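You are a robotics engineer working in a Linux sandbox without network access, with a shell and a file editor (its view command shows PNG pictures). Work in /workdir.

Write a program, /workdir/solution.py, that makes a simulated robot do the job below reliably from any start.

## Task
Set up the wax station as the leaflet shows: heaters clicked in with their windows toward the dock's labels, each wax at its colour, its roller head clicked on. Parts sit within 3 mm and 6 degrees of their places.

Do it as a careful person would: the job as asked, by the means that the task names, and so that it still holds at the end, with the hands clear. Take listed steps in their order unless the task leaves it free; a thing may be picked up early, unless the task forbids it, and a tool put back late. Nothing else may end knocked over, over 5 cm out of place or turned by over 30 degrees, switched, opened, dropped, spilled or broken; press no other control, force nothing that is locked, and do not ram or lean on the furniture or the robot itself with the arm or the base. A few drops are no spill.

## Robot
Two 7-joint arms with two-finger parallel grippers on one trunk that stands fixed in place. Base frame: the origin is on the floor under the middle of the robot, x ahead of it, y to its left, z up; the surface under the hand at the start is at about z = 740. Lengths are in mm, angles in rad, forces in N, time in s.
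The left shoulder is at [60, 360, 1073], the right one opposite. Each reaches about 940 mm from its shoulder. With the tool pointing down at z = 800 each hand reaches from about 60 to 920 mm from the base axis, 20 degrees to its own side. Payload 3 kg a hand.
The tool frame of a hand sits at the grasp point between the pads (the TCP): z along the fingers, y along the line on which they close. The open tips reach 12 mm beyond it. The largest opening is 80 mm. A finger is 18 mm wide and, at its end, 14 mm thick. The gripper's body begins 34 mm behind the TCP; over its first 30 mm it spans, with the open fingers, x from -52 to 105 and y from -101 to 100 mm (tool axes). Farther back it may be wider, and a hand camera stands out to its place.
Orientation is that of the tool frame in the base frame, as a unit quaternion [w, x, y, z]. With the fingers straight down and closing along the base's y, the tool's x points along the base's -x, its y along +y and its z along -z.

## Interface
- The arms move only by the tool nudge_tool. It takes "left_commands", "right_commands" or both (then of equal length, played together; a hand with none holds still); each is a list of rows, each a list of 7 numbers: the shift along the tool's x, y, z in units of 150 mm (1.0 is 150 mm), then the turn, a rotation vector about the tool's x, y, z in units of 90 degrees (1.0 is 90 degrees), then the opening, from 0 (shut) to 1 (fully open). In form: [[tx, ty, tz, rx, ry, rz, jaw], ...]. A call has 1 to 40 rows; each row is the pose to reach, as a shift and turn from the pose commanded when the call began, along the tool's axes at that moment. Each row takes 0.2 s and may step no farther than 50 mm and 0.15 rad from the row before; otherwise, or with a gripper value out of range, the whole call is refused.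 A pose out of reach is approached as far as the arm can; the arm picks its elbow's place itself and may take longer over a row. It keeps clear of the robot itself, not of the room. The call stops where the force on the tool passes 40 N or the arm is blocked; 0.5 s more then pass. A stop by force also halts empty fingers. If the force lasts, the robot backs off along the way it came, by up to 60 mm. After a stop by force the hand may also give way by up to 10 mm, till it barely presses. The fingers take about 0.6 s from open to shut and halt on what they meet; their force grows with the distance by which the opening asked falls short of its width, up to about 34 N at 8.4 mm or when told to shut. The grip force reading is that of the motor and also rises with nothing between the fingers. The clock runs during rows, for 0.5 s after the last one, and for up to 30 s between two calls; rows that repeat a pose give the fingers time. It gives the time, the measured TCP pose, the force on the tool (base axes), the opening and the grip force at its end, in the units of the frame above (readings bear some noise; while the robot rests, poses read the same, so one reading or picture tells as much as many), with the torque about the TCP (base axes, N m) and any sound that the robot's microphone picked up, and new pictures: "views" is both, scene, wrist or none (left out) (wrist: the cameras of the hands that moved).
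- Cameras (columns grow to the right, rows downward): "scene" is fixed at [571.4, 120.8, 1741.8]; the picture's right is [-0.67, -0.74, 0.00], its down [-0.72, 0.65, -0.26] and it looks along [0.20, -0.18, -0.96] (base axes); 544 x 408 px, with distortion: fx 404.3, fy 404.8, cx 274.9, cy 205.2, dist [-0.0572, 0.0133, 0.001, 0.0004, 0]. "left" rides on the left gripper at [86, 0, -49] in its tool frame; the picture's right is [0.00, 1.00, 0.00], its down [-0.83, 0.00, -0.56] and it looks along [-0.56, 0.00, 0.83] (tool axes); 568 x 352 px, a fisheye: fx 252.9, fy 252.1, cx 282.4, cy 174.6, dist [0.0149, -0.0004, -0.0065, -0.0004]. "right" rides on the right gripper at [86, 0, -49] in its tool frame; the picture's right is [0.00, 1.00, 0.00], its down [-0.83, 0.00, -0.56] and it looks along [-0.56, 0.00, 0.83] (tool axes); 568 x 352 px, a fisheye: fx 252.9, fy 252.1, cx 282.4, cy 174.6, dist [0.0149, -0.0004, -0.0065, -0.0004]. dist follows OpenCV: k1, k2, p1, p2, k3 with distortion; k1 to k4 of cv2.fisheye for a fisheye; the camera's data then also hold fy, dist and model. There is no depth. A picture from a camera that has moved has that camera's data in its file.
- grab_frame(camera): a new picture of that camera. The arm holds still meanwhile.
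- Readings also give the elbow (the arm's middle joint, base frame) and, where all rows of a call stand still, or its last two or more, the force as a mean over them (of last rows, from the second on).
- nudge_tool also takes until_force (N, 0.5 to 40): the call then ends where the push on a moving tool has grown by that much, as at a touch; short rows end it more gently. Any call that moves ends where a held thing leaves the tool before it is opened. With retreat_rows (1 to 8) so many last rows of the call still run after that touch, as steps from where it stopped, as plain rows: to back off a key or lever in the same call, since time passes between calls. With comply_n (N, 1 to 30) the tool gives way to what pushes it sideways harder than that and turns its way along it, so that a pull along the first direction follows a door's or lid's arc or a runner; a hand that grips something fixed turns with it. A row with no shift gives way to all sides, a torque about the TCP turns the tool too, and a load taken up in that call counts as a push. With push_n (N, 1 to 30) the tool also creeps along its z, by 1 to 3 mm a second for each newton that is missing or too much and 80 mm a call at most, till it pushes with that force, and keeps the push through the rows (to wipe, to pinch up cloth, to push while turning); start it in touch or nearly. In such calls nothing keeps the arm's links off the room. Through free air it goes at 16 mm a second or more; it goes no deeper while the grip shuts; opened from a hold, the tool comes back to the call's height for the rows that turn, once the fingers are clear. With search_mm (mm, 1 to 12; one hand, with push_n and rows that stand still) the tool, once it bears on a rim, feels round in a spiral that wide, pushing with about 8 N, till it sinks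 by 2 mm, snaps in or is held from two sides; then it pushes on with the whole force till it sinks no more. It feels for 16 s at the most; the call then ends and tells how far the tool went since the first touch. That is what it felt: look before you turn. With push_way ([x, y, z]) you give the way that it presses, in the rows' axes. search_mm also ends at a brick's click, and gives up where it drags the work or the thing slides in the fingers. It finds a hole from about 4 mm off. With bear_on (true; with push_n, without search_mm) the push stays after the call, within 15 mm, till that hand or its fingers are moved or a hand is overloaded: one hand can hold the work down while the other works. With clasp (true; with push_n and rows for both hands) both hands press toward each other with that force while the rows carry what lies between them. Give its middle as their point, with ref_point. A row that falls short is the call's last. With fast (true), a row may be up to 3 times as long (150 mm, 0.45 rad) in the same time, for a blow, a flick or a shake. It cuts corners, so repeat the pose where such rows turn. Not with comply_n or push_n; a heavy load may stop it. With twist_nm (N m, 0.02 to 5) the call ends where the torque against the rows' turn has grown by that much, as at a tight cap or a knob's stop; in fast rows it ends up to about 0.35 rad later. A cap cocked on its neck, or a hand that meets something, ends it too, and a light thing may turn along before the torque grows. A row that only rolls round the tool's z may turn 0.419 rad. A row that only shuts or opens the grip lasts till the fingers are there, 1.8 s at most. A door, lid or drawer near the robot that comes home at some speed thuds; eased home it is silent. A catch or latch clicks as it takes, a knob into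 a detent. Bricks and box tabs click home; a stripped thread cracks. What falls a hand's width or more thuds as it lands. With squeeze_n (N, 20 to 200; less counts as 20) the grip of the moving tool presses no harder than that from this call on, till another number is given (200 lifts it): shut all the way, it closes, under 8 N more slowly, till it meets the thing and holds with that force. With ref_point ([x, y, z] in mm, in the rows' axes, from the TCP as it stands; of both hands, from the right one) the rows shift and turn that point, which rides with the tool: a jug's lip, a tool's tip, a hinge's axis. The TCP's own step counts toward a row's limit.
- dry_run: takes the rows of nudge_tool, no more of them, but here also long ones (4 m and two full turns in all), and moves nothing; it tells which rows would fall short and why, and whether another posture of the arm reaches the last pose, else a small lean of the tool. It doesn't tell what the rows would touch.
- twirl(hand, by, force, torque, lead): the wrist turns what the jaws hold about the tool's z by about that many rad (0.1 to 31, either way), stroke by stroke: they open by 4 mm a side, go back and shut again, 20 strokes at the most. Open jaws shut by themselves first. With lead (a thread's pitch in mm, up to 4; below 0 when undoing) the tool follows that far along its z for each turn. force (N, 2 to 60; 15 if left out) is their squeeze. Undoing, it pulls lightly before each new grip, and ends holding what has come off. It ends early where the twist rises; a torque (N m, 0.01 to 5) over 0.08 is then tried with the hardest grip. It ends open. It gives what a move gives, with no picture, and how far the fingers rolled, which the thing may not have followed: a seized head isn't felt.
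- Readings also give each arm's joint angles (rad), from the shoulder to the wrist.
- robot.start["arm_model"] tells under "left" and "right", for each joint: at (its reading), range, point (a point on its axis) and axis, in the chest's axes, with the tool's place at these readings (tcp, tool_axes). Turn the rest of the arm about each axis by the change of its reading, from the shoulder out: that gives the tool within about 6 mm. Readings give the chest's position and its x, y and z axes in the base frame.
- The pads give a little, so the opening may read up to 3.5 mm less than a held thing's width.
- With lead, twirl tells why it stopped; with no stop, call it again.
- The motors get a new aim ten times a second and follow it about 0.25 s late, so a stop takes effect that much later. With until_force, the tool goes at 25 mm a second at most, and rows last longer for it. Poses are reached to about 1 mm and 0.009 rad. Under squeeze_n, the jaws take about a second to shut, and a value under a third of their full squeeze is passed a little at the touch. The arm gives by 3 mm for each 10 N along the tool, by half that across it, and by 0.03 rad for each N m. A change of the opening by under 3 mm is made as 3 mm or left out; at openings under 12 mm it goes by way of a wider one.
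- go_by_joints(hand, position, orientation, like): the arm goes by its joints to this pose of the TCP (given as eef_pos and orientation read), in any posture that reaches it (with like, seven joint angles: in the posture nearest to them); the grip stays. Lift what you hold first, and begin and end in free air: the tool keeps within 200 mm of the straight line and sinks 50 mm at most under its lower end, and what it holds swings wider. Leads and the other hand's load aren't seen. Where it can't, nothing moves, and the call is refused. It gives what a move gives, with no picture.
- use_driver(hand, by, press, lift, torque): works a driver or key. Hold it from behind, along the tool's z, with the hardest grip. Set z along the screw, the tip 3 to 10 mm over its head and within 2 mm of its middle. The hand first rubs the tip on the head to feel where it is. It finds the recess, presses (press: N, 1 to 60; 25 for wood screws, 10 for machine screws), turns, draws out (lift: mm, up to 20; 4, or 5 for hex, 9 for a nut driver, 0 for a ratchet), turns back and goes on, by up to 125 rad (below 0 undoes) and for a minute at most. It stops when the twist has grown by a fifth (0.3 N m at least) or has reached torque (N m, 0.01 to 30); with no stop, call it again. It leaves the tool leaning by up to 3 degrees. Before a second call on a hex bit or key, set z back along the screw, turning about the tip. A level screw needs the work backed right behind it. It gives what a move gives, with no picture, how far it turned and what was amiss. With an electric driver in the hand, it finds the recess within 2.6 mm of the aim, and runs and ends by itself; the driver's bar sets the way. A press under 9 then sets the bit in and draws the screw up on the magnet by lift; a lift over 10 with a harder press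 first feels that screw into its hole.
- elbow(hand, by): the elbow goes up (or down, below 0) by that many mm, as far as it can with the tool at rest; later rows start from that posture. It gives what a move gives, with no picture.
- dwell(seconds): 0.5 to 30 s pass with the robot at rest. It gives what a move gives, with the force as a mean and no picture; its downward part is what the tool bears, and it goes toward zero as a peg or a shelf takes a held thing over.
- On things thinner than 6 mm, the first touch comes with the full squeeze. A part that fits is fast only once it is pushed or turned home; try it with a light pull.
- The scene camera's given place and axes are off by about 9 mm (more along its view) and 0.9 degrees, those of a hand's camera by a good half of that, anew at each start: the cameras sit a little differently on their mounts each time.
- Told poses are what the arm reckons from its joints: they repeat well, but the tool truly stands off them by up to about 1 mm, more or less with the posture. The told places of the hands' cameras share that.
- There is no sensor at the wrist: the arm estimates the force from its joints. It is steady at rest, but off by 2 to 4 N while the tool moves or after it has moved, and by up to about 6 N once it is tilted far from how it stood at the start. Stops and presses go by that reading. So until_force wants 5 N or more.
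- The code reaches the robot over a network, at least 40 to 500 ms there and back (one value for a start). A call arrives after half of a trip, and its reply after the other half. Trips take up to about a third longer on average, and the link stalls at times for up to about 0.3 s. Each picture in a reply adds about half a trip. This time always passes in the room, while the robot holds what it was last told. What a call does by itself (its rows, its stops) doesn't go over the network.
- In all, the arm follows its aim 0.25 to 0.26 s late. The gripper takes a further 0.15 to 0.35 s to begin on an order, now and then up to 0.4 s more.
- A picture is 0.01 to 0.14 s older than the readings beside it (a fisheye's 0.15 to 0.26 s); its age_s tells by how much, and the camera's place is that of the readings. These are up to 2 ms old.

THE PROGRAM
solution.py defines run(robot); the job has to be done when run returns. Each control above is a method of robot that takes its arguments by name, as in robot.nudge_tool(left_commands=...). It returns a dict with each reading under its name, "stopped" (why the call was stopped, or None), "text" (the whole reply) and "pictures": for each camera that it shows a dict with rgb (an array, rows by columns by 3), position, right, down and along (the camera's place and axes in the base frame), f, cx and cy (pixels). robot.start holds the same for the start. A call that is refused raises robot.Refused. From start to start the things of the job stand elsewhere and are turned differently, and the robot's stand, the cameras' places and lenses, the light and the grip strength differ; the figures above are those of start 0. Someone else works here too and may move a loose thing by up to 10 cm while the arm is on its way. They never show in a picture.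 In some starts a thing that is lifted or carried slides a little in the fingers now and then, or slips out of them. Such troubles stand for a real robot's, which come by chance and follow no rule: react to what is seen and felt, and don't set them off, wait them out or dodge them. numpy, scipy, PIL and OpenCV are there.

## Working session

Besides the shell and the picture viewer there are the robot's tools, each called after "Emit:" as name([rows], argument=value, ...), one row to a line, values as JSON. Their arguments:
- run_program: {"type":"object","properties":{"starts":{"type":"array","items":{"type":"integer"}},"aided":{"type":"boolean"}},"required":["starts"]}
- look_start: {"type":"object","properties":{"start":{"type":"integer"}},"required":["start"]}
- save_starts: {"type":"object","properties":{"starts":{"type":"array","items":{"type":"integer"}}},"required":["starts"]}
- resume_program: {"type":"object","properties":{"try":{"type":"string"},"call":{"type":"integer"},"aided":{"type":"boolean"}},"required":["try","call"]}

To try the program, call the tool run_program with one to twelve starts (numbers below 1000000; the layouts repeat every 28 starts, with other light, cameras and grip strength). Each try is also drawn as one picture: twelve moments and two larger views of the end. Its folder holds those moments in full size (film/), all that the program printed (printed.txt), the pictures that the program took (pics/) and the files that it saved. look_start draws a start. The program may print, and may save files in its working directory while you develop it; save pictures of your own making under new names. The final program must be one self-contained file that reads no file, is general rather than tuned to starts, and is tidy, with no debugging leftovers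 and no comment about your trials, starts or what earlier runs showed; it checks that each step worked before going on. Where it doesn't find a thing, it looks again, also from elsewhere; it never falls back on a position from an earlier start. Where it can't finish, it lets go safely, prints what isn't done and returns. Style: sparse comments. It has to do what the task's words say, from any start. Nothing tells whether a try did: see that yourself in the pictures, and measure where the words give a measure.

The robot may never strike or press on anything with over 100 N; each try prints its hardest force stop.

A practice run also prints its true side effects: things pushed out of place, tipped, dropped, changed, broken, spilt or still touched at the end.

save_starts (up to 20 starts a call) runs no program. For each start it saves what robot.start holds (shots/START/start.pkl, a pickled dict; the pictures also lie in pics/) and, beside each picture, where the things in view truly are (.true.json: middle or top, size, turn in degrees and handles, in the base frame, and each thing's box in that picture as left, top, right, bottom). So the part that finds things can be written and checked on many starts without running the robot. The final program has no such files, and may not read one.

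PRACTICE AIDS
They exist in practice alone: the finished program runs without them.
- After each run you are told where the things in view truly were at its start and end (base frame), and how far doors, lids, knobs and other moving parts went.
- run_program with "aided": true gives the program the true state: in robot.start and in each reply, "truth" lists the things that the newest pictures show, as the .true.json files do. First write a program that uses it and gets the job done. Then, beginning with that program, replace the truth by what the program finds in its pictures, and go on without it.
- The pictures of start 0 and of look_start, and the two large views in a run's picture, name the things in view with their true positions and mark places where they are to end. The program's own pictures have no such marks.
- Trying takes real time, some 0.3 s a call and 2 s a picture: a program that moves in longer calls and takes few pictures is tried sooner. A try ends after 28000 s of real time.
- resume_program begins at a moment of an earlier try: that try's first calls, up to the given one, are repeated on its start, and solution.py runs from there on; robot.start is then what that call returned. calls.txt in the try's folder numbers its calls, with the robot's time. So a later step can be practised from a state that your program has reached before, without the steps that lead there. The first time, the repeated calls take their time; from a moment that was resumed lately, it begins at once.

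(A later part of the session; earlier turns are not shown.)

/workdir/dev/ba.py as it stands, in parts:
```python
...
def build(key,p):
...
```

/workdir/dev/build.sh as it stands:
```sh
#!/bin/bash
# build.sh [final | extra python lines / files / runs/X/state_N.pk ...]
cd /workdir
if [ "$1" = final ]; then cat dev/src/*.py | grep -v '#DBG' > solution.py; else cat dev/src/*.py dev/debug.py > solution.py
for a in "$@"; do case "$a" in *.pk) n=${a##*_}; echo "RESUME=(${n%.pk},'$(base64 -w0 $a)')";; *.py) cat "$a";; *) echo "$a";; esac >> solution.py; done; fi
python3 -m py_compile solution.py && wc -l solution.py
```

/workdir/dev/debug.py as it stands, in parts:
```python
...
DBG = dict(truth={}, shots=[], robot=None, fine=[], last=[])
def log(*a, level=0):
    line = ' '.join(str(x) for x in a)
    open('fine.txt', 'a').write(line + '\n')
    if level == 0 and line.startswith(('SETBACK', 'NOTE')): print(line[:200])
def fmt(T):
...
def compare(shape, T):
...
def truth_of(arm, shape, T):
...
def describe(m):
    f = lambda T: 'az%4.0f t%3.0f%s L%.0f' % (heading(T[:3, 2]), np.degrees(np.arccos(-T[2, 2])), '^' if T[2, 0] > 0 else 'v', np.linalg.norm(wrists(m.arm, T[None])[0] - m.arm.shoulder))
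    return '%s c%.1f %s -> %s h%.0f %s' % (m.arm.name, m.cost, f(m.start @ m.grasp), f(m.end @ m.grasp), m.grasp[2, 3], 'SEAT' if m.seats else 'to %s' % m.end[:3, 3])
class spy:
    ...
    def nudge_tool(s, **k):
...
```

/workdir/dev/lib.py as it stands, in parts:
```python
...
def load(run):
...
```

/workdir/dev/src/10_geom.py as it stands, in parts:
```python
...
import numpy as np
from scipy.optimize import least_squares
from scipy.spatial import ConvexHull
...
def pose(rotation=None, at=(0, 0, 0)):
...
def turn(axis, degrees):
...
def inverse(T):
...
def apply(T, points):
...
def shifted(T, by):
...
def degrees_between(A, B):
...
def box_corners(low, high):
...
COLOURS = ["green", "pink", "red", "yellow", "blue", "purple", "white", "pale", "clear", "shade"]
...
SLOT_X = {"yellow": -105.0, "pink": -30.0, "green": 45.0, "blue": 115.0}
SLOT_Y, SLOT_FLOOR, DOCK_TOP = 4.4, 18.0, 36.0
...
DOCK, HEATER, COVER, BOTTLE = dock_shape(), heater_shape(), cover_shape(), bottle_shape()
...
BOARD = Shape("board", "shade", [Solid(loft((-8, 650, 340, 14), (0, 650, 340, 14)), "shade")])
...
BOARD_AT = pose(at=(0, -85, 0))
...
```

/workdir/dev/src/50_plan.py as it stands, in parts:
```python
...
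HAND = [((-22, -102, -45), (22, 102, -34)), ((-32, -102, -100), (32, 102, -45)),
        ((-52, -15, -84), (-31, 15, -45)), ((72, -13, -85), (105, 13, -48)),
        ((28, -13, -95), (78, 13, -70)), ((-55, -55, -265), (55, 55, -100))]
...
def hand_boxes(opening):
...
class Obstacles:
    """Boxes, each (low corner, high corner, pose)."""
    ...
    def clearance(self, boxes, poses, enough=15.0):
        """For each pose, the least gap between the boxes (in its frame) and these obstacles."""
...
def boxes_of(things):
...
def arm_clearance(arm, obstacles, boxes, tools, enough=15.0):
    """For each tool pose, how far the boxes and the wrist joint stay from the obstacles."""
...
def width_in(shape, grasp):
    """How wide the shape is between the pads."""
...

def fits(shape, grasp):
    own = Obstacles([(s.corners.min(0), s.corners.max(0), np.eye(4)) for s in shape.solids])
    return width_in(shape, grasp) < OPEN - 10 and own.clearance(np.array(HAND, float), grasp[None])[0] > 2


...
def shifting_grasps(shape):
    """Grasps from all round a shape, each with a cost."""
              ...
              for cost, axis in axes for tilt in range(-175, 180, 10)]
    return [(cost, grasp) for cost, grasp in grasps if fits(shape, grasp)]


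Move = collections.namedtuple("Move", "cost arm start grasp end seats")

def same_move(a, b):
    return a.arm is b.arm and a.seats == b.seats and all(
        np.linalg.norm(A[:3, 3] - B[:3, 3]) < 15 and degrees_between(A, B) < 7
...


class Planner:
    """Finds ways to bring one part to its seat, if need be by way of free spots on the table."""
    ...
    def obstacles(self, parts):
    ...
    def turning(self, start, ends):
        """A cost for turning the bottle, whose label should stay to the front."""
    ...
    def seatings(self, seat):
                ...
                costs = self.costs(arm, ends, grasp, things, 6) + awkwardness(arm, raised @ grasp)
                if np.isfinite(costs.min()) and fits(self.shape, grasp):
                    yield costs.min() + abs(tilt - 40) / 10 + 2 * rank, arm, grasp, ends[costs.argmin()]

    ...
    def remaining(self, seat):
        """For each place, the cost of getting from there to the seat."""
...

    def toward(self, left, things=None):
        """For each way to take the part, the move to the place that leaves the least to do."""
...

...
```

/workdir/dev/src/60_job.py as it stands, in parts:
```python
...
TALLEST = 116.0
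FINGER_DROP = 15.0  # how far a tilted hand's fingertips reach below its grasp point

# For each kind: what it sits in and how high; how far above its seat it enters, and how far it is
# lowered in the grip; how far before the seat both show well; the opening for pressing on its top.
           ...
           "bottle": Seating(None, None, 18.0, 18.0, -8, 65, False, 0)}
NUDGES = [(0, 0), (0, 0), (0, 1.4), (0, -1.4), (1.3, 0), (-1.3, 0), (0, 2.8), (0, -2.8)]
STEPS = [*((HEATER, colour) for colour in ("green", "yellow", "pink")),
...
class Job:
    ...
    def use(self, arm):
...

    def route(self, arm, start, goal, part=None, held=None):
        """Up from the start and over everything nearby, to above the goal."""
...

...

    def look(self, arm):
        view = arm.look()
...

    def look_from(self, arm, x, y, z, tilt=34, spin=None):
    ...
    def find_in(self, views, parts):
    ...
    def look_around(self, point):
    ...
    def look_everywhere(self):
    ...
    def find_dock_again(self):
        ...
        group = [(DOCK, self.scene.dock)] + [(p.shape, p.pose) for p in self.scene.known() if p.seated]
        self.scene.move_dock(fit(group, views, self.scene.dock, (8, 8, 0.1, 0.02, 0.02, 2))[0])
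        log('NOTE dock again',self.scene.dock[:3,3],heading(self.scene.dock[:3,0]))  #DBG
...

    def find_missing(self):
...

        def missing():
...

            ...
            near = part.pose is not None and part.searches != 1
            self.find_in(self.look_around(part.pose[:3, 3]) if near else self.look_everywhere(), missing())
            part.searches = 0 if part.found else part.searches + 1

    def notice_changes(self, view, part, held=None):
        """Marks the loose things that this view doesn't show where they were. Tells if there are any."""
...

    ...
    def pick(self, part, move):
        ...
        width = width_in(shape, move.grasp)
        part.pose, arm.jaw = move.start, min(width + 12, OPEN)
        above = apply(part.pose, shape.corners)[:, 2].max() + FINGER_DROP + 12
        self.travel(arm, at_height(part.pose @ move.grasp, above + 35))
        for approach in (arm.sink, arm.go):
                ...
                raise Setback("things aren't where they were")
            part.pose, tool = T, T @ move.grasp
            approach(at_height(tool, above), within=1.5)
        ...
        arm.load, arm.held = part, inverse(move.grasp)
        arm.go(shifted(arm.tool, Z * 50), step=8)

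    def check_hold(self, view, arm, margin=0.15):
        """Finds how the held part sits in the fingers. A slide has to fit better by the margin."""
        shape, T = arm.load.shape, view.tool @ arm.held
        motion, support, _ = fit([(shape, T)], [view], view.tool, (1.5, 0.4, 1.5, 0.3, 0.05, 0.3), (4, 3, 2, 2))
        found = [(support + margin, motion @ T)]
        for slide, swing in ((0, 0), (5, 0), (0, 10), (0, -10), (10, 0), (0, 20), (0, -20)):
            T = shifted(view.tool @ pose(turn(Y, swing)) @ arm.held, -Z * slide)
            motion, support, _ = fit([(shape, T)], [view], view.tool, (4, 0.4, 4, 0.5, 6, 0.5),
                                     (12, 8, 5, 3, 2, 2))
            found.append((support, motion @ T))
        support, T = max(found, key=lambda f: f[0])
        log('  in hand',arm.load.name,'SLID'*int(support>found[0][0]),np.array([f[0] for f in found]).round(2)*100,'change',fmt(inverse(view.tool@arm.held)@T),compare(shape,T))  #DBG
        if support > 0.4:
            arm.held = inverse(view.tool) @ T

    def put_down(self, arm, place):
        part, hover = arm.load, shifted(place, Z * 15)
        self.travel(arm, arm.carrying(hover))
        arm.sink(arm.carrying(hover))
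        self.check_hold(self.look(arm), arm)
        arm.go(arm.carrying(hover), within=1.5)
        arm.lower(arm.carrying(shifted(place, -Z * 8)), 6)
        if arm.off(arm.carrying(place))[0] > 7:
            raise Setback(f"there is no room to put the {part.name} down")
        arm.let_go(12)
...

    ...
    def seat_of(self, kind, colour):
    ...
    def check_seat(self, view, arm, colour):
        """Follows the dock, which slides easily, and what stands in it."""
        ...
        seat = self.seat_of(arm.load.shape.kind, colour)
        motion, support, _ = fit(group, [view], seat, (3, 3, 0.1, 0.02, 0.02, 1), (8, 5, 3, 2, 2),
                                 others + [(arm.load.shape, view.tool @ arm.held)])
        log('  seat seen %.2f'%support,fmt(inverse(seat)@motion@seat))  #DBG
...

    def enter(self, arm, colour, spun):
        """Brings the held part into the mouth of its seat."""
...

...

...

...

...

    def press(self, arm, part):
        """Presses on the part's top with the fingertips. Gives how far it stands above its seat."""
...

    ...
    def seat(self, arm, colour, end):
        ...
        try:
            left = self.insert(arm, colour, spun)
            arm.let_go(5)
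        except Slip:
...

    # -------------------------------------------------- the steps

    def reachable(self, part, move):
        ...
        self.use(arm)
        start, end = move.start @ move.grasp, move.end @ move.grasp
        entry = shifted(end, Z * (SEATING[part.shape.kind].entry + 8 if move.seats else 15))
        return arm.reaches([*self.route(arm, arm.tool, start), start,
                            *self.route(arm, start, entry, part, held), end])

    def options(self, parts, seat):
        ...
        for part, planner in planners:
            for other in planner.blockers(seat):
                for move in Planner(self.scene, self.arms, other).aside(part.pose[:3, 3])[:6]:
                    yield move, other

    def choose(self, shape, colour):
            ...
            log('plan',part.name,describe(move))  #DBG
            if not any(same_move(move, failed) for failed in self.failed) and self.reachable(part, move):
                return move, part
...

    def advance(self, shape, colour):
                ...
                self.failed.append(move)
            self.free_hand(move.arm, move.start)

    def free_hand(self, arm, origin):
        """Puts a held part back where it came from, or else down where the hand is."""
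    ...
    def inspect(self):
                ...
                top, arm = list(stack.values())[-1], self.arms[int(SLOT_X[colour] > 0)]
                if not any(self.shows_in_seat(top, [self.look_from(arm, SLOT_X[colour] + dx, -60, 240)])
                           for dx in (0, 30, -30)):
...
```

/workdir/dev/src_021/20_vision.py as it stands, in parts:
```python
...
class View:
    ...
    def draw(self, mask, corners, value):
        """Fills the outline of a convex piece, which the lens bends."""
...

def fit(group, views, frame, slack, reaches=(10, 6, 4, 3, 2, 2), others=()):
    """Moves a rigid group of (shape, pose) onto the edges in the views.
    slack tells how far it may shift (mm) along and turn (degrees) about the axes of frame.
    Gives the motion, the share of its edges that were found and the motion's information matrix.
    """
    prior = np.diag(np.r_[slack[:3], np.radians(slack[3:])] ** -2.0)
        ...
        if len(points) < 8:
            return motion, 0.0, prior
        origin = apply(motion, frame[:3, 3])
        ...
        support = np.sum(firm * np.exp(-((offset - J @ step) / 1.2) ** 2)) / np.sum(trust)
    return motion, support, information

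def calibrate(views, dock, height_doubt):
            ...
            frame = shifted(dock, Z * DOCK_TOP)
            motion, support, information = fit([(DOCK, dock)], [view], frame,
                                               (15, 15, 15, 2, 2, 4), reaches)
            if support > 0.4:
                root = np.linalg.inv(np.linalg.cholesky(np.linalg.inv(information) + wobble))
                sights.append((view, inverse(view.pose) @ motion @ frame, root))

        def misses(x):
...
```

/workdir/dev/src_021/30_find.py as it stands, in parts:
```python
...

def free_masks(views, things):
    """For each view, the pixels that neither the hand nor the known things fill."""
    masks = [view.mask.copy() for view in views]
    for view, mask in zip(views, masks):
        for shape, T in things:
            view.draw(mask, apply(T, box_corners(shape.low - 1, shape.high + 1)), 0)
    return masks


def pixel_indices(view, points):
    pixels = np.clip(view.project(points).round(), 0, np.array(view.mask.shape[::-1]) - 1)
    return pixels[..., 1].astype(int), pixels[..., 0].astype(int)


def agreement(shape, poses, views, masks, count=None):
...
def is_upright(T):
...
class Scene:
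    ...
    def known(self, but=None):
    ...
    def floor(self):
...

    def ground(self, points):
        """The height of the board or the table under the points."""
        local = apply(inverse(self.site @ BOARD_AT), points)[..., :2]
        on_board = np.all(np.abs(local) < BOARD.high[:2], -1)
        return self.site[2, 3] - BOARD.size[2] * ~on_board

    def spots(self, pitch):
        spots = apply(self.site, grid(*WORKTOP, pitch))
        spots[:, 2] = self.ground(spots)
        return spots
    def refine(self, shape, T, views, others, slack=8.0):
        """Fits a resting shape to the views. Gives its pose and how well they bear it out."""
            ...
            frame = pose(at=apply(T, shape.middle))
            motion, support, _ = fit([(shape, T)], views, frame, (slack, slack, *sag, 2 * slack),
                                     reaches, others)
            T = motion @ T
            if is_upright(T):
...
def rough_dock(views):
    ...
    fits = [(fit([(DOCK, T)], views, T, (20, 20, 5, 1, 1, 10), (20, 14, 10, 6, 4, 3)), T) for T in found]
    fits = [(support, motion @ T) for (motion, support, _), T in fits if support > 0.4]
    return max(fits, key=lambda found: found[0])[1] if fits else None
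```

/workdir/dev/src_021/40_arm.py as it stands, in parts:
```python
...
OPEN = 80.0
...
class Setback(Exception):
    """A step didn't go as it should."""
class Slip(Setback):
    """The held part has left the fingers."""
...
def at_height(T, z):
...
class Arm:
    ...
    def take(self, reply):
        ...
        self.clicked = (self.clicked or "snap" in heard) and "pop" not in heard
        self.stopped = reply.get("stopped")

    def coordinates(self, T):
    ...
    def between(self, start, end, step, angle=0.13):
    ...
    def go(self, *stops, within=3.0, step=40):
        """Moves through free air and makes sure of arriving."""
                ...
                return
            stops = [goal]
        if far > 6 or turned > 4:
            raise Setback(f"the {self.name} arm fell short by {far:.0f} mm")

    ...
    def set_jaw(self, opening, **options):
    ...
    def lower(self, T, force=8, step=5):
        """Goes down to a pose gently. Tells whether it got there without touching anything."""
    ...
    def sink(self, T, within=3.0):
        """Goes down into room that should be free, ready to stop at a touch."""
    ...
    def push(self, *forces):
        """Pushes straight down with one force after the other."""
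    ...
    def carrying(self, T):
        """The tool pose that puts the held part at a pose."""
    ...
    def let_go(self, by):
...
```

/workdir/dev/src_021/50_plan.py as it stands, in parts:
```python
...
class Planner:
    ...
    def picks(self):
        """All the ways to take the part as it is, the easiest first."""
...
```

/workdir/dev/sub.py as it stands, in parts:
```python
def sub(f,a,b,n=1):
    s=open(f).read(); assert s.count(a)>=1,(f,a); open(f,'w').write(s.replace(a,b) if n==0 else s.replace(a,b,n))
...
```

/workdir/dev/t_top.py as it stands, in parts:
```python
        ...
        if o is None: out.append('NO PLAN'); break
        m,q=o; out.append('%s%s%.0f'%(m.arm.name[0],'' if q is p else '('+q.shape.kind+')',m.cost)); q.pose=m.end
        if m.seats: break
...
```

```bash
cd /workdir; cat > /tmp/e2.py <<'EOF'
exec(open('/workdir/dev/sub.py').read())
s=open(P).read(); a=s.index("    def toward(self"); 
s=s[:a]+'''    def picks(self, arm, grasp, things):
        """The ways to get the part into a grasp. A fallen one may be gripped askew, which turns it."""
        for skew in (0,) if is_upright(self.part.pose) else (0, -15, 15, -30, 30):
            gape = opening_for(self.shape, grasp, skew) - width_in(self.shape, grasp)
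            starts = np.array([skewed(start @ grasp, skew) @ inverse(grasp) for start in self.starts])
            costs = self.costs(arm, starts, grasp, things, gape)
            start = self.starts[costs.argmin()]
            if (np.isfinite(costs.min()) and opening_for(self.shape, grasp, skew) <= OPEN
                    and clears(self.shape, inverse(start) @ skewed(start @ grasp, skew))):
                yield costs.min() + abs(skew) / 3, start, skew

    def toward(self, left, things=None):
        """For each way to take the part, the move to the place that leaves the least to do."""
        places, moves = self.places[0], []
        left = left + np.linalg.norm(places[:, 0, :3, 3] - self.part.pose[:3, 3], axis=1) / 200
        for cost, arm, grasp, costs in self.holds:
            for more, start, skew in self.picks(arm, grasp, things):
                total = cost + more + costs + left[:, None] + self.turning(start, places)
                end = places.reshape(-1, 4, 4)[total.argmin()]
                moves.append(Move(total.min(), arm, start, grasp, end, False, skew))
        return sorted((m for m in moves if np.isfinite(m.cost)), key=lambda m: m.cost)

    def by_spot(self, seat):
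        return self.toward(self.remaining(seat))

    def aside(self, tool):
        """Moves that only take the part well out of the way of a hand."""
        places = self.places[0][:, 0]
        hand = Obstacles([(low, high, tool) for low, high in hand_boxes(OPEN)])
        gaps = hand.clearance(np.array([(self.shape.low, self.shape.high)]), places, 60.0)
        return self.toward(np.where(gaps > 55, 10 * (1 - places[:, 2, 2]), np.inf))

    def blockers(self, seat):
        """The loose things that keep the hand from the part, each with that hand's pose."""
        fixed = self.obstacles([p for p in self.scene.known(self.part) if p not in self.loose])
        alone = [(p, Obstacles(boxes_of([(p.shape, p.pose)]))) for p in self.loose]
        ways = []
        for move in self.toward(self.remaining(seat), fixed)[:60]:
            tool = skewed(move.start @ move.grasp, move.skew)
            boxes = hand_boxes(opening_for(self.shape, move.grasp, move.skew))
            ways.append([(p, tool) for p, thing in alone
                         if arm_clearance(move.arm, thing, boxes, tool[None])[0] <= 2.5])
        found = {}
        for part, tool in itertools.chain(*sorted(ways, key=len)):
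            found.setdefault(part, tool)
        return list(found.items())[:3]
'''
open(P,'w').write(s)
sub(P,'''def fits(shape, grasp):
    own = Obstacles([(s.corners.min(0), s.corners.max(0), np.eye(4)) for s in shape.solids])
    return width_in(shape, grasp) < OPEN - 10 and own.clearance(np.array(HAND, float), grasp[None])[0] > 2
''','''def opening_for(shape, grasp, skew=0):
    skew = np.radians(abs(skew))
    return width_in(shape, grasp) / np.cos(skew) + 18 * np.tan(skew) + 12


def skewed(tool, degrees):
    return pose(turn(Z, degrees) @ tool[:3, :3], tool[:3, 3])


def clears(shape, grasp):
    own = Obstacles([(s.corners.min(0), s.corners.max(0), np.eye(4)) for s in shape.solids])
    return own.clearance(np.array(HAND, float), grasp[None])[0] > 2
''')
sub(P,"if fits(shape, grasp)]","if opening_for(shape, grasp) <= OPEN and clears(shape, grasp)]")
sub(P,"and fits(self.shape, grasp)","and clears(self.shape, grasp)")
sub(P,'"cost arm start grasp end seats")','"cost arm start grasp end seats skew", defaults=[0])')
sub(P,"a.seats == b.seats and all(","a.seats == b.seats and a.skew == b.skew and all(")
sub(J,'''for other in planner.blockers(seat):
                for move in Planner(self.scene, self.arms, other).aside(part.pose[:3, 3])[:6]:''','''for other, tool in planner.blockers(seat):
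                for move in Planner(self.scene, self.arms, other).aside(tool)[:6]:''')
EOF
python3 /tmp/e2.py; sed -i "s/'' if q is p else '('+q.shape.kind+')',m.cost))/'' if q is p else '('+q.shape.kind+')',m.cost)+'s'*bool(m.skew))/" dev/t_top.py
export OMP_NUM_THREADS=1; (timeout 570 python3 dev/t_top.py 20 110 > /tmp/a.txt 2>&1 & timeout 570 python3 dev/t_top.py 110 200 > /tmp/b.txt 2>&1; wait); cat /tmp/a.txt /tmp/b.txt | wc -l; grep -h "NO PLAN\|LOOP\|Error" /tmp/a.txt /tmp/b.txt; grep -c "[0-9]s [lr]" /tmp/a.txt /tmp/b.txt;  grep -c "(" /tmp/a.txt /tmp/b.txt
```

```text
180
49 L1 wax post 1 [169. -14.] NO PLAN 2s
/tmp/a.txt:14
/tmp/b.txt:13
/tmp/a.txt:8
/tmp/b.txt:6
```

```bash
cd /workdir
cat runs/02*/fine.txt | awk '/^=====/{k=$2} /lowered/{L[k]=L[k]" "$3} /released/{R[k]=R[k]" "$3} /pressed/{P[k]=P[k]" "$3} /in seat cover 0.0/{C=C" "$5} END{for(k in L){print k,"lowered",L[k]; print k,"released",R[k]; print k,"pressed",P[k]}; print "cover seen",C}' | python3 -c "
import sys,numpy as np
for l in sys.stdin:
    w=l.split(); v=np.sort([float(x) for x in w[2:]])
    if len(v): print(w[0],w[1],len(v),'low',v[:5],'median',np.median(v),'high',v[-5:])"
```

```text
heater lowered 43 low [7.  7.2 7.4 7.4 7.4] median 8.3 high [17.8 17.8 17.8 17.9 17.9]
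heater released 34 low [12.6 12.8 12.8 12.9 12.9] median 13.3 high [14.  14.  14.4 14.4 14.7]
heater pressed 34 low [-0.5 -0.3 -0.3 -0.2 -0.2] median 0.2 high [1.1 1.2 1.4 1.4 1.5]
wax lowered 48 low [41.4 50.4 53.7 82.2 83.9] median 87.4 high [90.1 90.2 90.2 90.4 90.4]
wax released 32 low [13.5 14.  14.1 14.9 14.9] median 18.25 high [21.8 22.4 22.4 25.  30.4]
wax pressed 32 low [-36.7 -36.1 -36.   -0.1  -0.1] median 0.3 high [0.7 0.8 1.2 1.4 1.8]
bottle lowered 12 low [-2.3 -1.8 -1.5 -0.9 -0.7] median -0.5 high [-0.4 -0.2  0.2  0.4 13.4]
bottle released 12 low [-2.3 -1.8 -1.5 -0.9 -0.7] median -0.5 high [-0.4 -0.2  0.2  0.4 12.2]
cover lowered 27 low [0.  0.2 0.4 0.5 0.6] median 0.9 high [ 1.6  1.6  1.7 15.6 39.2]
cover released 27 low [0.1 0.2 0.4 0.5 0.6] median 0.9 high [ 1.6  1.6  1.6  1.7 24.4]
cover pressed 1 low [-3.6] median -3.6 high [-3.6]
head lowered 31 low [-8.1 -8.1 -7.4  5.2  5.5] median 6.7 high [7.4 7.5 8.  8.1 8.2]
head released 31 low [-18.6 -18.1 -17.3  -0.4   0. ] median 1.1 high [1.7 1.7 1.7 2.  2.2]
cover seen 57 low [0.39 0.39 0.41 0.43 0.45] median 0.69 high [0.86 0.87 0.88 0.88 0.9 ]
```

```bash
cd /workdir; cat > /tmp/e3.py <<'EOF'
exec(open('/workdir/dev/sub.py').read())
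def cut(f,a,b,new):
    s=open(f).read(); i=s.index(a); j=s.index(b,i); open(f,'w').write(s[:i]+new+s[j:])
# ---- vision: fit also tells how much edge there is
sub(V,'''def fit(group, views, frame''','''Fit = collections.namedtuple("Fit", "motion support length information")


def fit(group, views, frame''')
sub(V,'''    Gives the motion, the share of its edges that were found and the motion's information matrix.
''','''    Gives the motion, the share of its edges that were found, their length in the pictures and
    the motion's information matrix.
''')
sub(V,"return motion, 0.0, prior","return Fit(motion, 0.0, 0.0, prior)")
sub(V,"return motion, support, information","return Fit(motion, support, np.sum(trust), information)")
sub(V,'''            motion, support, information = fit([(DOCK, dock)], [view], frame,
                                               (15, 15, 15, 2, 2, 4), reaches)
            if support > 0.4:
                root = np.linalg.inv(np.linalg.cholesky(np.linalg.inv(information) + wobble))
                sights.append((view, inverse(view.pose) @ motion @ frame, root))
''','''            found = fit([(DOCK, dock)], [view], frame, (15, 15, 15, 2, 2, 4), reaches)
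            if found.support > 0.4:
                root = np.linalg.inv(np.linalg.cholesky(np.linalg.inv(found.information) + wobble))
                sights.append((view, inverse(view.pose) @ found.motion @ frame, root))
''')
sub(F,'''            motion, support, _ = fit([(shape, T)], views, frame, (slack, slack, *sag, 2 * slack),
                                     reaches, others)
''','''            motion, support, *_ = fit([(shape, T)], views, frame, (slack, slack, *sag, 2 * slack),
                                      reaches, others)
''')
sub(F,"for (motion, support, _), T in fits","for (motion, support, *_), T in fits")
sub(J,"0.02, 0.02, 2))[0])","0.02, 0.02, 2)).motion)")
sub(J,'''        motion, support, _ = fit(group, [view], seat, (3, 3, 0.1, 0.02, 0.02, 1), (8, 5, 3, 2, 2),
                                 others''','''        motion, support, *_ = fit(group, [view], seat, (3, 3, 0.1, 0.02, 0.02, 1), (8, 5, 3, 2, 2),
                                  others''')
# ---- arm
sub(A,'''        self.stopped = reply.get("stopped")
''','''        self.force = np.linalg.norm(reply[self.name + "_contact_force"])
        self.stopped = reply.get("stopped")
''')
sub(A,'''                return
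            stops = [goal]
''','''                return
            if self.force > 15:
                raise Setback(f"the {self.name} hand met something")
            stops = [goal]
''')
# ---- job
cut(J,"# For each kind: what it sits in","NUDGES =",'''# For each kind: what must be there first, what it sits in and how high; how far above its seat it
# enters, is lowered to in the grip, and is surely in; how far before the seat both show well;
# whether it clicks; the opening for pressing on its top.
Seating = collections.namedtuple(
    "Seating", "after base height entry lowest inside look_from snaps press_opening")
SEATING = {"heater": Seating(None, None, 18.0, 18.0, 8, 14.8, 45, True, 42),
           "wax": Seating("heater", "heater", 8.0, 92.0, 22, 70, 65, False, 13),
           "head": Seating("wax", "wax", 107.6, 8.4, -8, 4.5, 40, True, 0),
           "cover": Seating("head", "heater", 100.0, 43.6, -8, 10, 45, False, 20),
           "bottle": Seating(None, None, 18.0, 18.0, -8, 10, 65, False, 0)}
''')
cut(J,"    def route(self","    def look(self",'''    def clear_heights(self, arm, tools, part, held, margin):
        """For each tool pose, the height from which on the hand and its load are clear of all."""
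        heights = self.scene.site[2, 3] + np.arange(0, 400, margin / 2)
        things = Obstacles(boxes_of(self.scene.things(part)) + self.scene.floor())
        tools = np.array([at_height(T, z) for T in tools for z in heights])
        boxes = hand_boxes(width_in(part.shape, inverse(held)))
        gaps = np.minimum(arm_clearance(arm, things, boxes, tools, margin),
                          things.clearance(np.array([(part.shape.low, part.shape.high)]), tools @ held, margin))
        return np.max((heights + margin / 2) * (gaps.reshape(-1, len(heights)) < margin), axis=1)

    def route(self, arm, start, goal):
        """Up from the start and over everything nearby, to above the goal."""
        corners = np.vstack([box_corners(*box) for box in hand_boxes(OPEN)])
        path = [start] + arm.between(start, goal, 30)
        hangs = max(-(corners @ T[2, :3]).min() for T in path)
        track = np.array([T[:2, 3] for T in path])
        tops = [apply(T, shape.corners)[:, 2].max() for shape, T in self.scene.things()
                if np.linalg.norm(track - T[:2, 3], axis=1).min() < 220]
        level = max(max([self.scene.site[2, 3] + TALLEST, *tops]) + 15 + hangs, goal[2, 3])
        return [at_height(start, max(level, start[2, 3])), at_height(goal, level)]

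    def carry_route(self, arm, start, goal, part, held):
        """Like route, with a part in the hand: no higher than the things on the way call for."""
        path = [start] + arm.between(start, goal, 20)
        levels = maximum_filter1d(self.clear_heights(arm, path, part, held, 25), 3)
        levels[[0, -1]] = np.maximum(levels[[0, -1]], (start[2, 3], goal[2, 3]))
        levels = np.minimum(np.maximum.accumulate(levels), np.maximum.accumulate(levels[::-1])[::-1])
        bends = np.r_[1, np.diff(levels, 2), 1]
        return [at_height(T, z) for T, z, bend in zip(path, levels, bends) if abs(bend) > 0.1]

    def travel(self, arm, goal):
        self.use(arm)
        if arm.load:
            arm.go(*self.carry_route(arm, arm.tool, goal, arm.load, arm.held), step=25, within=6)
        else:
            arm.go(*self.route(arm, arm.tool, goal), within=6)

''')
sub(G,"from scipy.optimize","from scipy.ndimage import maximum_filter1d\nfrom scipy.optimize")
sub(J,'''        part.pose, arm.jaw = move.start, min(width + 12, OPEN)
''','''        part.pose, arm.jaw = move.start, opening_for(shape, move.grasp, move.skew)
''')
sub(J,"self.travel(arm, at_height(part.pose @ move.grasp, above + 35))","self.travel(arm, at_height(move.grip(part.pose), above + 35))")
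sub(J,"part.pose, tool = T, T @ move.grasp","part.pose, tool = T, move.grip(T)")
sub(J,"arm.go(shifted(arm.tool, Z * 50), step=8)","arm.go(shifted(arm.tool, Z * 25), step=8)")
cut(J,"    def check_hold(","    def put_down(",'''    def check_hold(self, view, arm, margin=0.15):
        """Finds how the held part sits in the fingers. A slide has to fit better by the margin."""
        shape = arm.load.shape

        def fitted(slide, swing, slack=(4, 0.4, 4, 0.5, 6, 0.5), reaches=(12, 8, 5, 3, 2, 2)):
            T = shifted(view.tool @ pose(turn(Y, swing)) @ arm.held, -Z * slide)
            found = fit([(shape, T)], [view], view.tool, slack, reaches)
            return (found.support - 0.3) * found.length, found.support, found.motion @ T

        _, support, T = fitted(0, 0, (1.5, 0.4, 1.5, 0.3, 0.05, 0.3), (4, 3, 2, 2))
        note = '%.2f' % support  #DBG
        for swings in ((0,), (-20, -10, 10, 20)):
            _, better, slid = max((fitted(slide, swing) for slide in (0, 5, 10, 15) for swing in swings),
                                  key=lambda found: found[0])
            note += ' %.2f' % better + ' SLID' * int(better > support + margin)  #DBG
            if better > support + margin:
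                support, T = better, slid
            if support > 0.45:
                log('  in hand',arm.load.name,note,'change',fmt(inverse(view.tool@arm.held)@T),compare(shape,T))  #DBG
                arm.held = inverse(view.tool) @ T
                return
        log('  in hand',arm.load.name,note,'UNSEEN')  #DBG

''')
cut(J,"    def enter(self","    def press(self",'''    def sight(self, arm, colour, tool, margin):
        """Looks at the held part and its seat together."""
        clear = self.clear_heights(arm, [tool], arm.load, arm.held, 5)[0]
        arm.sink(at_height(tool, max(tool[2, 3], clear)))
        view = self.look(arm)
        self.check_hold(view, arm, margin)
        self.check_seat(view, arm, colour)

    def insert(self, arm, colour, spun):
        """Takes the held part as far into its seat as the grip allows. Gives the way that is left."""
        kind = arm.load.shape.kind
        how = SEATING[kind]

        def over(height, nudge=(0, 0)):
            return arm.carrying(self.seat_of(kind, colour) @ pose(at=(*nudge, height)) @ spun)

        def left():
            return arm.tool[2, 3] - over(0)[2, 3]

        self.travel(arm, over(how.entry + 25, (0, -how.look_from)))
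        for attempt, nudge in enumerate(NUDGES):
            if nudge == (0, 0):
                before = over(how.entry + 8, (0, 12 * attempt - how.look_from))
                if attempt:
                    self.travel(arm, before)
                self.sight(arm, colour, before, 0.05 if attempt else 0.15)
                level = max(left(), how.entry + 8)
                arm.go(at_height(arm.tool, over(level)[2, 3]), over(level), step=20)
            arm.go(over(how.entry + 4, nudge), within=0.8, step=20)
            arm.lower(over(how.lowest, nudge))
            log('  lowered: left %.1f'%left(),truth_of(arm,arm.load.shape,arm.tool@arm.held))  #DBG
            if kind == "head" and -4 < left() < how.entry + 4:  # a head binds almost at once
                arm.push(18, 29, 3)
            elif kind == "wax" and left() < how.entry - 3.2:
                arm.move(shifted(arm.tool, Z * (how.lowest - left())), step=6, comply_n=3, until_force=33)
                arm.push(3)
            elif kind in ("cover", "bottle") and 2 < left() < how.entry - 3.2:
                arm.push(12, 3)
            if kind == "head" and arm.clicked or -6 < left() < how.inside:
                if kind == "heater":  # the fingers have no room to open between two heaters
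                    arm.go(shifted(arm.tool, Z * (13.5 - left())))
                log('  released: left %.1f'%left(),arm.clicked,truth_of(arm,arm.load.shape,arm.tool@arm.held))  #DBG
                return left()
            arm.go(at_height(arm.tool, over(how.entry + 8)[2, 3]), step=20)
        raise Setback(f"the {arm.load.name} didn't go in")

''')
cut(J,"    def press(self","    # -------------------------------------------------- the steps",'''    def press(self, arm, part, forces):
        """Presses on the part's top with the fingertips. Gives how far it stands above its seat."""
        home = pose(arm.tool[:3, :3], apply(part.pose, Z * (part.shape.high[2] + FINGER_DROP)))
        arm.go(at_height(home, max(arm.tool[2, 3], home[2, 3] + 20)))
        arm.set_jaw(SEATING[part.shape.kind].press_opening)
        if not arm.lower(shifted(home, -Z * 10)):
            arm.push(*forces)
        left = arm.tool[2, 3] - home[2, 3]
        log('  pressed: left %.1f'%left,arm.clicked,truth_of(arm,part.shape,part.pose))  #DBG
        arm.rise(30)
        return left

    def shows_in_seat(self, part, view, highest=0.0):
        """Tells whether the view shows the part in its seat, or at most so far above it."""
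        shape, others = part.shape, [(p.shape, p.pose) for p in self.scene.known(part)]
        for height in np.arange(0, highest + 4, 8):
            T = shifted(part.pose, Z * height)
            motion, support, *_ = fit([(shape, T)], [view], T, (1.5, 1.5, 4, 1, 1, 1), (5, 3, 2, 2), others)
            points, normals, colours = shape.paint
            tops = (normals[:, 2] > 0.5) & (colours != COLOURS.index("clear"))
            rows, columns = pixel_indices(view, apply(motion @ T, points[tops]))
            coloured = view.colours[rows, columns, colours[tops]][view.mask[rows, columns] > 0]
            log('  in seat',part.name,height,'%.2f'%support,'%.2f'%np.r_[coloured,0.5].mean(),(motion@T-T)[:3,3])  #DBG
            if (support > 0.55 and np.r_[coloured, 0.5].mean() > 0.3
                    and np.linalg.norm((motion @ T - T)[:2, 3]) < 4):
                return True
        return False

    def seat(self, arm, colour, end):
        part, kind = arm.load, arm.load.shape.kind
        how = SEATING[kind]
        spun = inverse(self.seat_of(kind, colour)) @ end
        arm.clicked = False
        try:
            left = self.insert(arm, colour, spun)
            arm.let_go(5)
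        except Slip:
            log('SETBACK',_sys.exc_info()[1],'at',part.pose[:3,3])  #DBG
            if np.linalg.norm(part.pose[:2, 3] - self.seat_of(kind, colour)[:2, 3]) > 10:
                raise
            left = how.entry
        part.pose, part.found = self.seat_of(kind, colour) @ spun, False
        for rise in (55 if kind == "wax" else 40, 30):
            arm.rise(rise)
            if self.shows_in_seat(part, self.look(arm), left):
                break
        else:
            left = self.press(arm, part, [4])
        for presses in range(4):
            if left < -2.5:
                self.stacks[colour].pop(kind, None)
                part.found = part.seated = False
                raise Setback(f"the {part.name} isn't in its seat")
            part.found, part.seated, self.stacks[colour][kind] = True, True, part
            part.home = arm.clicked if how.snaps else left < 2.2
            if part.home or presses == 3:
                break
            left = self.press(arm, part, (18, 29, 3))

''')
sub(J,"            left = self.insert(arm, colour, spun)\n","            left = max(self.insert(arm, colour, spun), 0)\n")
sub(J,'''        start, end = move.start @ move.grasp, move.end @ move.grasp
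''','''        start, end = move.grip(move.start), move.end @ move.grasp
''')
sub(J,"*self.route(arm, start, entry, part, held), end])","*self.carry_route(arm, start, entry, part, held), end])")
sub(J,"self.free_hand(move.arm, move.start)","self.free_hand(move.arm, move.grip(move.start) @ inverse(move.grasp))")
sub(J,"self.shows_in_seat(top, [self.look_from(arm, SLOT_X[colour] + dx, -60, 240)])","self.shows_in_seat(top, self.look_from(arm, SLOT_X[colour] + dx, -60, 240))")
sub(P,'''Move = collections.namedtuple("Move", "cost arm start grasp end seats skew", defaults=[0])


def same_move(a, b):
    return a.arm is b.arm and a.seats == b.seats and a.skew == b.skew and all(
        np.linalg.norm(A[:3, 3] - B[:3, 3]) < 15 and degrees_between(A, B) < 7
        for A, B in ((a.start @ a.grasp, b.start @ b.grasp), (a.end @ a.grasp, b.end @ b.grasp)))
''','''class Move(collections.namedtuple("Move", "cost arm start grasp end seats skew", defaults=[0])):
    """One arm takes a part from start to end, which is its seat or a free spot."""

    def grip(self, T):
        """The tool pose for taking the part at a pose."""
        return skewed(T @ self.grasp, self.skew)

    def resembles(self, other):
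        return self.arm is other.arm and self.seats == other.seats and all(
            np.linalg.norm(A[:3, 3] - B[:3, 3]) < 15 and degrees_between(A, B) < 7
            for A, B in ((self.grip(self.start), other.grip(other.start)),
                         (self.end @ self.grasp, other.end @ other.grasp)))
''')
sub(P,"tool = skewed(move.start @ move.grasp, move.skew)","tool = move.grip(move.start)")
sub(J,"not any(same_move(move, failed) for failed in self.failed)","not any(map(move.resembles, self.failed))")
sub(D,"'SEAT' if m.seats else 'to %s' % m.end[:3, 3])","'SEAT' if m.seats else 'to %s %s skew %d' % (m.end[:3, 3], 'up' if is_upright(m.end) else 'lying', m.skew))")
EOF
python3 /tmp/e3.py; dev/build.sh
```

```text
1834 solution.py
```

```bash
cd /workdir; cat >> dev/sub.py <<'EOF'
def cut(f,a,b,new):
    s=open(f).read(); i=s.index(a); j=s.index(b,i); open(f,'w').write(s[:i]+new+s[j:])
EOF
cat > /tmp/e4.py <<'EOF'
exec(open('/workdir/dev/sub.py').read())
cut(F,"def free_masks(","def pixel_indices",'''def free_masks(views, things):
    """For each view, the pixels that neither the hand, the dock's labels nor the known parts fill."""
    masks = [view.mask.copy() for view in views]
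    for shape, T in things:
        boxes = [(shape.low - 1, shape.high + 1)]
        if shape is DOCK:
            boxes = [(mark.points.min(0) - 2, mark.points.max(0) + 2)
                     for mark in shape.marks if mark.colour != "shade"]
        for (view, mask), box in itertools.product(zip(views, masks), boxes):
            view.draw(mask, apply(T, box_corners(*box)), 0)
    return masks


''')
cut(F,"    def ground(self","    def spots(self",'''    def ground(self, points):
        """The height of the dock, the board or the table under the points."""
        def over(shape, T):
            return np.all(np.abs(apply(inverse(T), points)[..., :2]) < shape.high[:2], -1)

        return (self.site[2, 3] + DOCK_TOP * over(DOCK, self.dock)
                - BOARD.size[2] * ~over(BOARD, self.site @ BOARD_AT))

''')
sub(J,'''            self.find_in(self.look_around(part.pose[:3, 3]) if near else self.look_everywhere(), missing())
''','''            views = self.look_around(part.pose[:3, 3]) if near else self.look_everywhere()
            if near:
                self.confirm_around(part.pose[:3, 3], views)
            self.find_in(views, missing())
''')
sub(J,'''    def notice_changes(self''','''    def confirm_around(self, point, views):
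        """Looks again at the loose things that a fall there may have knocked."""
        for part in self.scene.known():
            if not part.seated and np.linalg.norm(part.pose[:2, 3] - point[:2]) < 130:
                T, sureness = self.scene.refine(part.shape, part.pose, views, self.scene.things(part))
                log('  confirm',part.name,'%.2f'%sureness,compare(part.shape,T))  #DBG
                part.found = sureness > 0.4
                if part.found:
                    part.pose = T

    def notice_changes(self''')
open('/workdir/dev/drops.py','w').write('''
_send = Arm.send; _dropped = set(); _rng = np.random.default_rng(); DROP = 0.45
def _dropping(self, path, **o):
    if self.load and not o and len(path) >= 6 and id(self.load) not in _dropped:
        _dropped.add(id(self.load))
        if _rng.random() < DROP:
            k = _rng.integers(2, len(path) - 1); rows = self.rows(path[:k + 2])
            for r in rows[k - 1:]: r[6] = float(min(1, (self.opening + 8) / 80))
            self.take(self.robot.nudge_tool(**{self.name + '_commands': rows}, views='none'))
            part, self.load = self.load, None
            part.pose, part.found = self.tool @ self.held, False
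            log('  DROPPED', part.name, k, len(path), (path[k] @ self.held)[:3, 3])
            raise Slip('the %s slipped out' % part.name)
    return _send(self, path, **o)
Arm.send = _dropping
''')
sub(D,"if level == 0 and line.startswith(('SETBACK', 'NOTE')): print(line[:200])","pass")
EOF
python3 /tmp/e4.py; cat dev/t_find.py; export OMP_NUM_THREADS=1; ls -d runs/00[89]* runs/02* | tr '\n' ' '
```

```text
exec(open('/workdir/dev/lib.py').read())
import os
def layout(n):
    T={}
    for f in glob.glob(f'/workdir/shots/{n%28}/pics/*.true.json'):
        for t in json.load(open(f))['things']: T[(t['name'],tuple(t['centre']))]=t
    return list(T.values())
for r in sys.argv[1:]:
    r=os.path.basename(r); TR=layout(int(r.split('start')[1])); t0=time.time()
    if r[:3] in ('008','009'):
        S,cams,V,TR=load(r); V=list(V.values()); d=true_pose([t for t in TR if 'dock' in t['name']][0])
        d,_=calibrate(V,d,0.02)
        for v in V: v.balance(d)
    else:
        V,st=load_state(r); V=[V[i] for i in range(1,17)]; d=st['site']
    sc=Scene(d); known=[(DOCK,d)]; out=[]
    for sh in [TRAY,*WAX.values(),BOTTLE,HEATER,HEATER,HEATER,*HEAD.values(),COVER,COVER,COVER,COVER,HEATER]:
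        T,q=sc.search(sh,V,known)
        if T is None: out.append(sh.kind[:4]+' none'); continue
        m=apply(T,sh.middle)
        t=min([t for t in TR if shape_of(t['name']) is sh] or [dict(centre=[0,0,0],yaw=0,tilt=0)],key=lambda t:np.linalg.norm(m-t['centre']))
        e=np.linalg.norm(m-t['centre']); dy=wrapped(heading(T[:3,0])-t['yaw'],360 if sh is HEATER else 180) if is_upright(T) and sh is not BOTTLE else 0
        out.append('%s %.2f'%(sh.kind[:4],q)+(' !%.0f/%.0f'%(e,dy) if (e>3 or abs(dy)>3) and q>0.3 else ''))
        if q>0.3: known.append((sh,T))
    print(r,'%.0fs'%(time.time()-t0),', '.join(out),flush=True)
runs/008_start0 runs/008_start15 runs/008_start21 runs/008_start7 runs/009_start101 runs/009_start135 runs/009_start222 runs/009_start31 runs/009_start52 runs/009_start67 runs/020_start280 runs/020_start282 runs/020_start285 runs/020_start291 runs/021_start311 runs/021_start312 runs/021_start315 runs/021_start319 runs/021_start323 runs/021_start329 runs/021_start332 runs/021_start334 
```

```bash
cd /workdir; export OMP_NUM_THREADS=1; (timeout 570 python3 dev/t_find.py runs/009* runs/020* > /tmp/a.txt 2>&1 & timeout 570 python3 dev/t_find.py runs/021* > /tmp/b.txt 2>&1; wait); cat /tmp/a.txt /tmp/b.txt | sed 's/\(tray\|wax\|bott\|heat\|head\|cove\) //g; s/0\././g; s/,//g'; dev/build.sh dev/drops.py
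```

```text
009_start101 18s .43 .64 .70 .61 .48 .77 .75 .70 .70 .68 .71 .67 .75 .66 none none
009_start135 22s .53 .58 .68 .55 .55 .78 .76 .72 .55 .55 .59 .65 .63 .52 none none
009_start222 22s .42 .62 .64 .60 .55 .70 .62 .57 .61 .64 .59 .68 .68 .60 none none
009_start31 24s .49 .67 .65 .48 .56 .77 .69 .73 .74 .69 .66 .69 .67 .60 none .05
009_start52 21s .55 .76 .75 .48 .61 .81 .74 .65 .75 .74 .69 .73 .66 .65 none none
009_start67 21s .68 .59 .72 .47 !5/0 .53 .81 .75 .70 .66 .63 .67 .73 .73 .68 none none
020_start280 29s .47 .79 .65 .67 .65 .73 .63 .62 .72 .68 .60 .70 .67 .65 none none
020_start282 35s .62 !1238/-90 .62 .72 .68 .52 .80 .72 .62 .76 .71 .69 .69 .66 .62 none none
021_start311 27s .48 .70 .77 .61 .64 .83 .72 .68 .72 .72 .69 .72 .71 .71 none .01
021_start312 33s .52 !1222/90 .44 .68 .69 .53 .74 .70 .66 .71 .62 .59 .68 .64 .56 none none
021_start315 36s .53 !1220/90 .73 .73 .59 .57 .77 .73 .63 .79 .76 .72 .76 .75 .60 none none
021_start319 33s .61 !1255/-90 .64 .72 .50 .60 .75 .73 .71 .72 .67 .67 .75 .74 .70 none none
021_start323 46s .55 !1220/-90 .50 .54 .53 .42 .67 .58 .57 .51 .57 .54 .60 .52 .50 none none
021_start329 28s .53 !1221/-90 .57 !3/0 .79 .71 .55 .82 .74 .70 .76 .71 .69 .75 .73 .68 none none
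1868 solution.py
```

```bash
cd /workdir
tail -2 /tmp/a.txt | cut -c1-60; tail -3 solution.py
```

```text
020_start280 29s tray 0.47, wax 0.79, wax 0.65, wax 0.67, bo
020_start282 35s tray 0.62 !1238/-90, wax 0.62, wax 0.72, wa
            raise Slip('the %s slipped out' % part.name)
    return _send(self, path, **o)
Arm.send = _dropping
```

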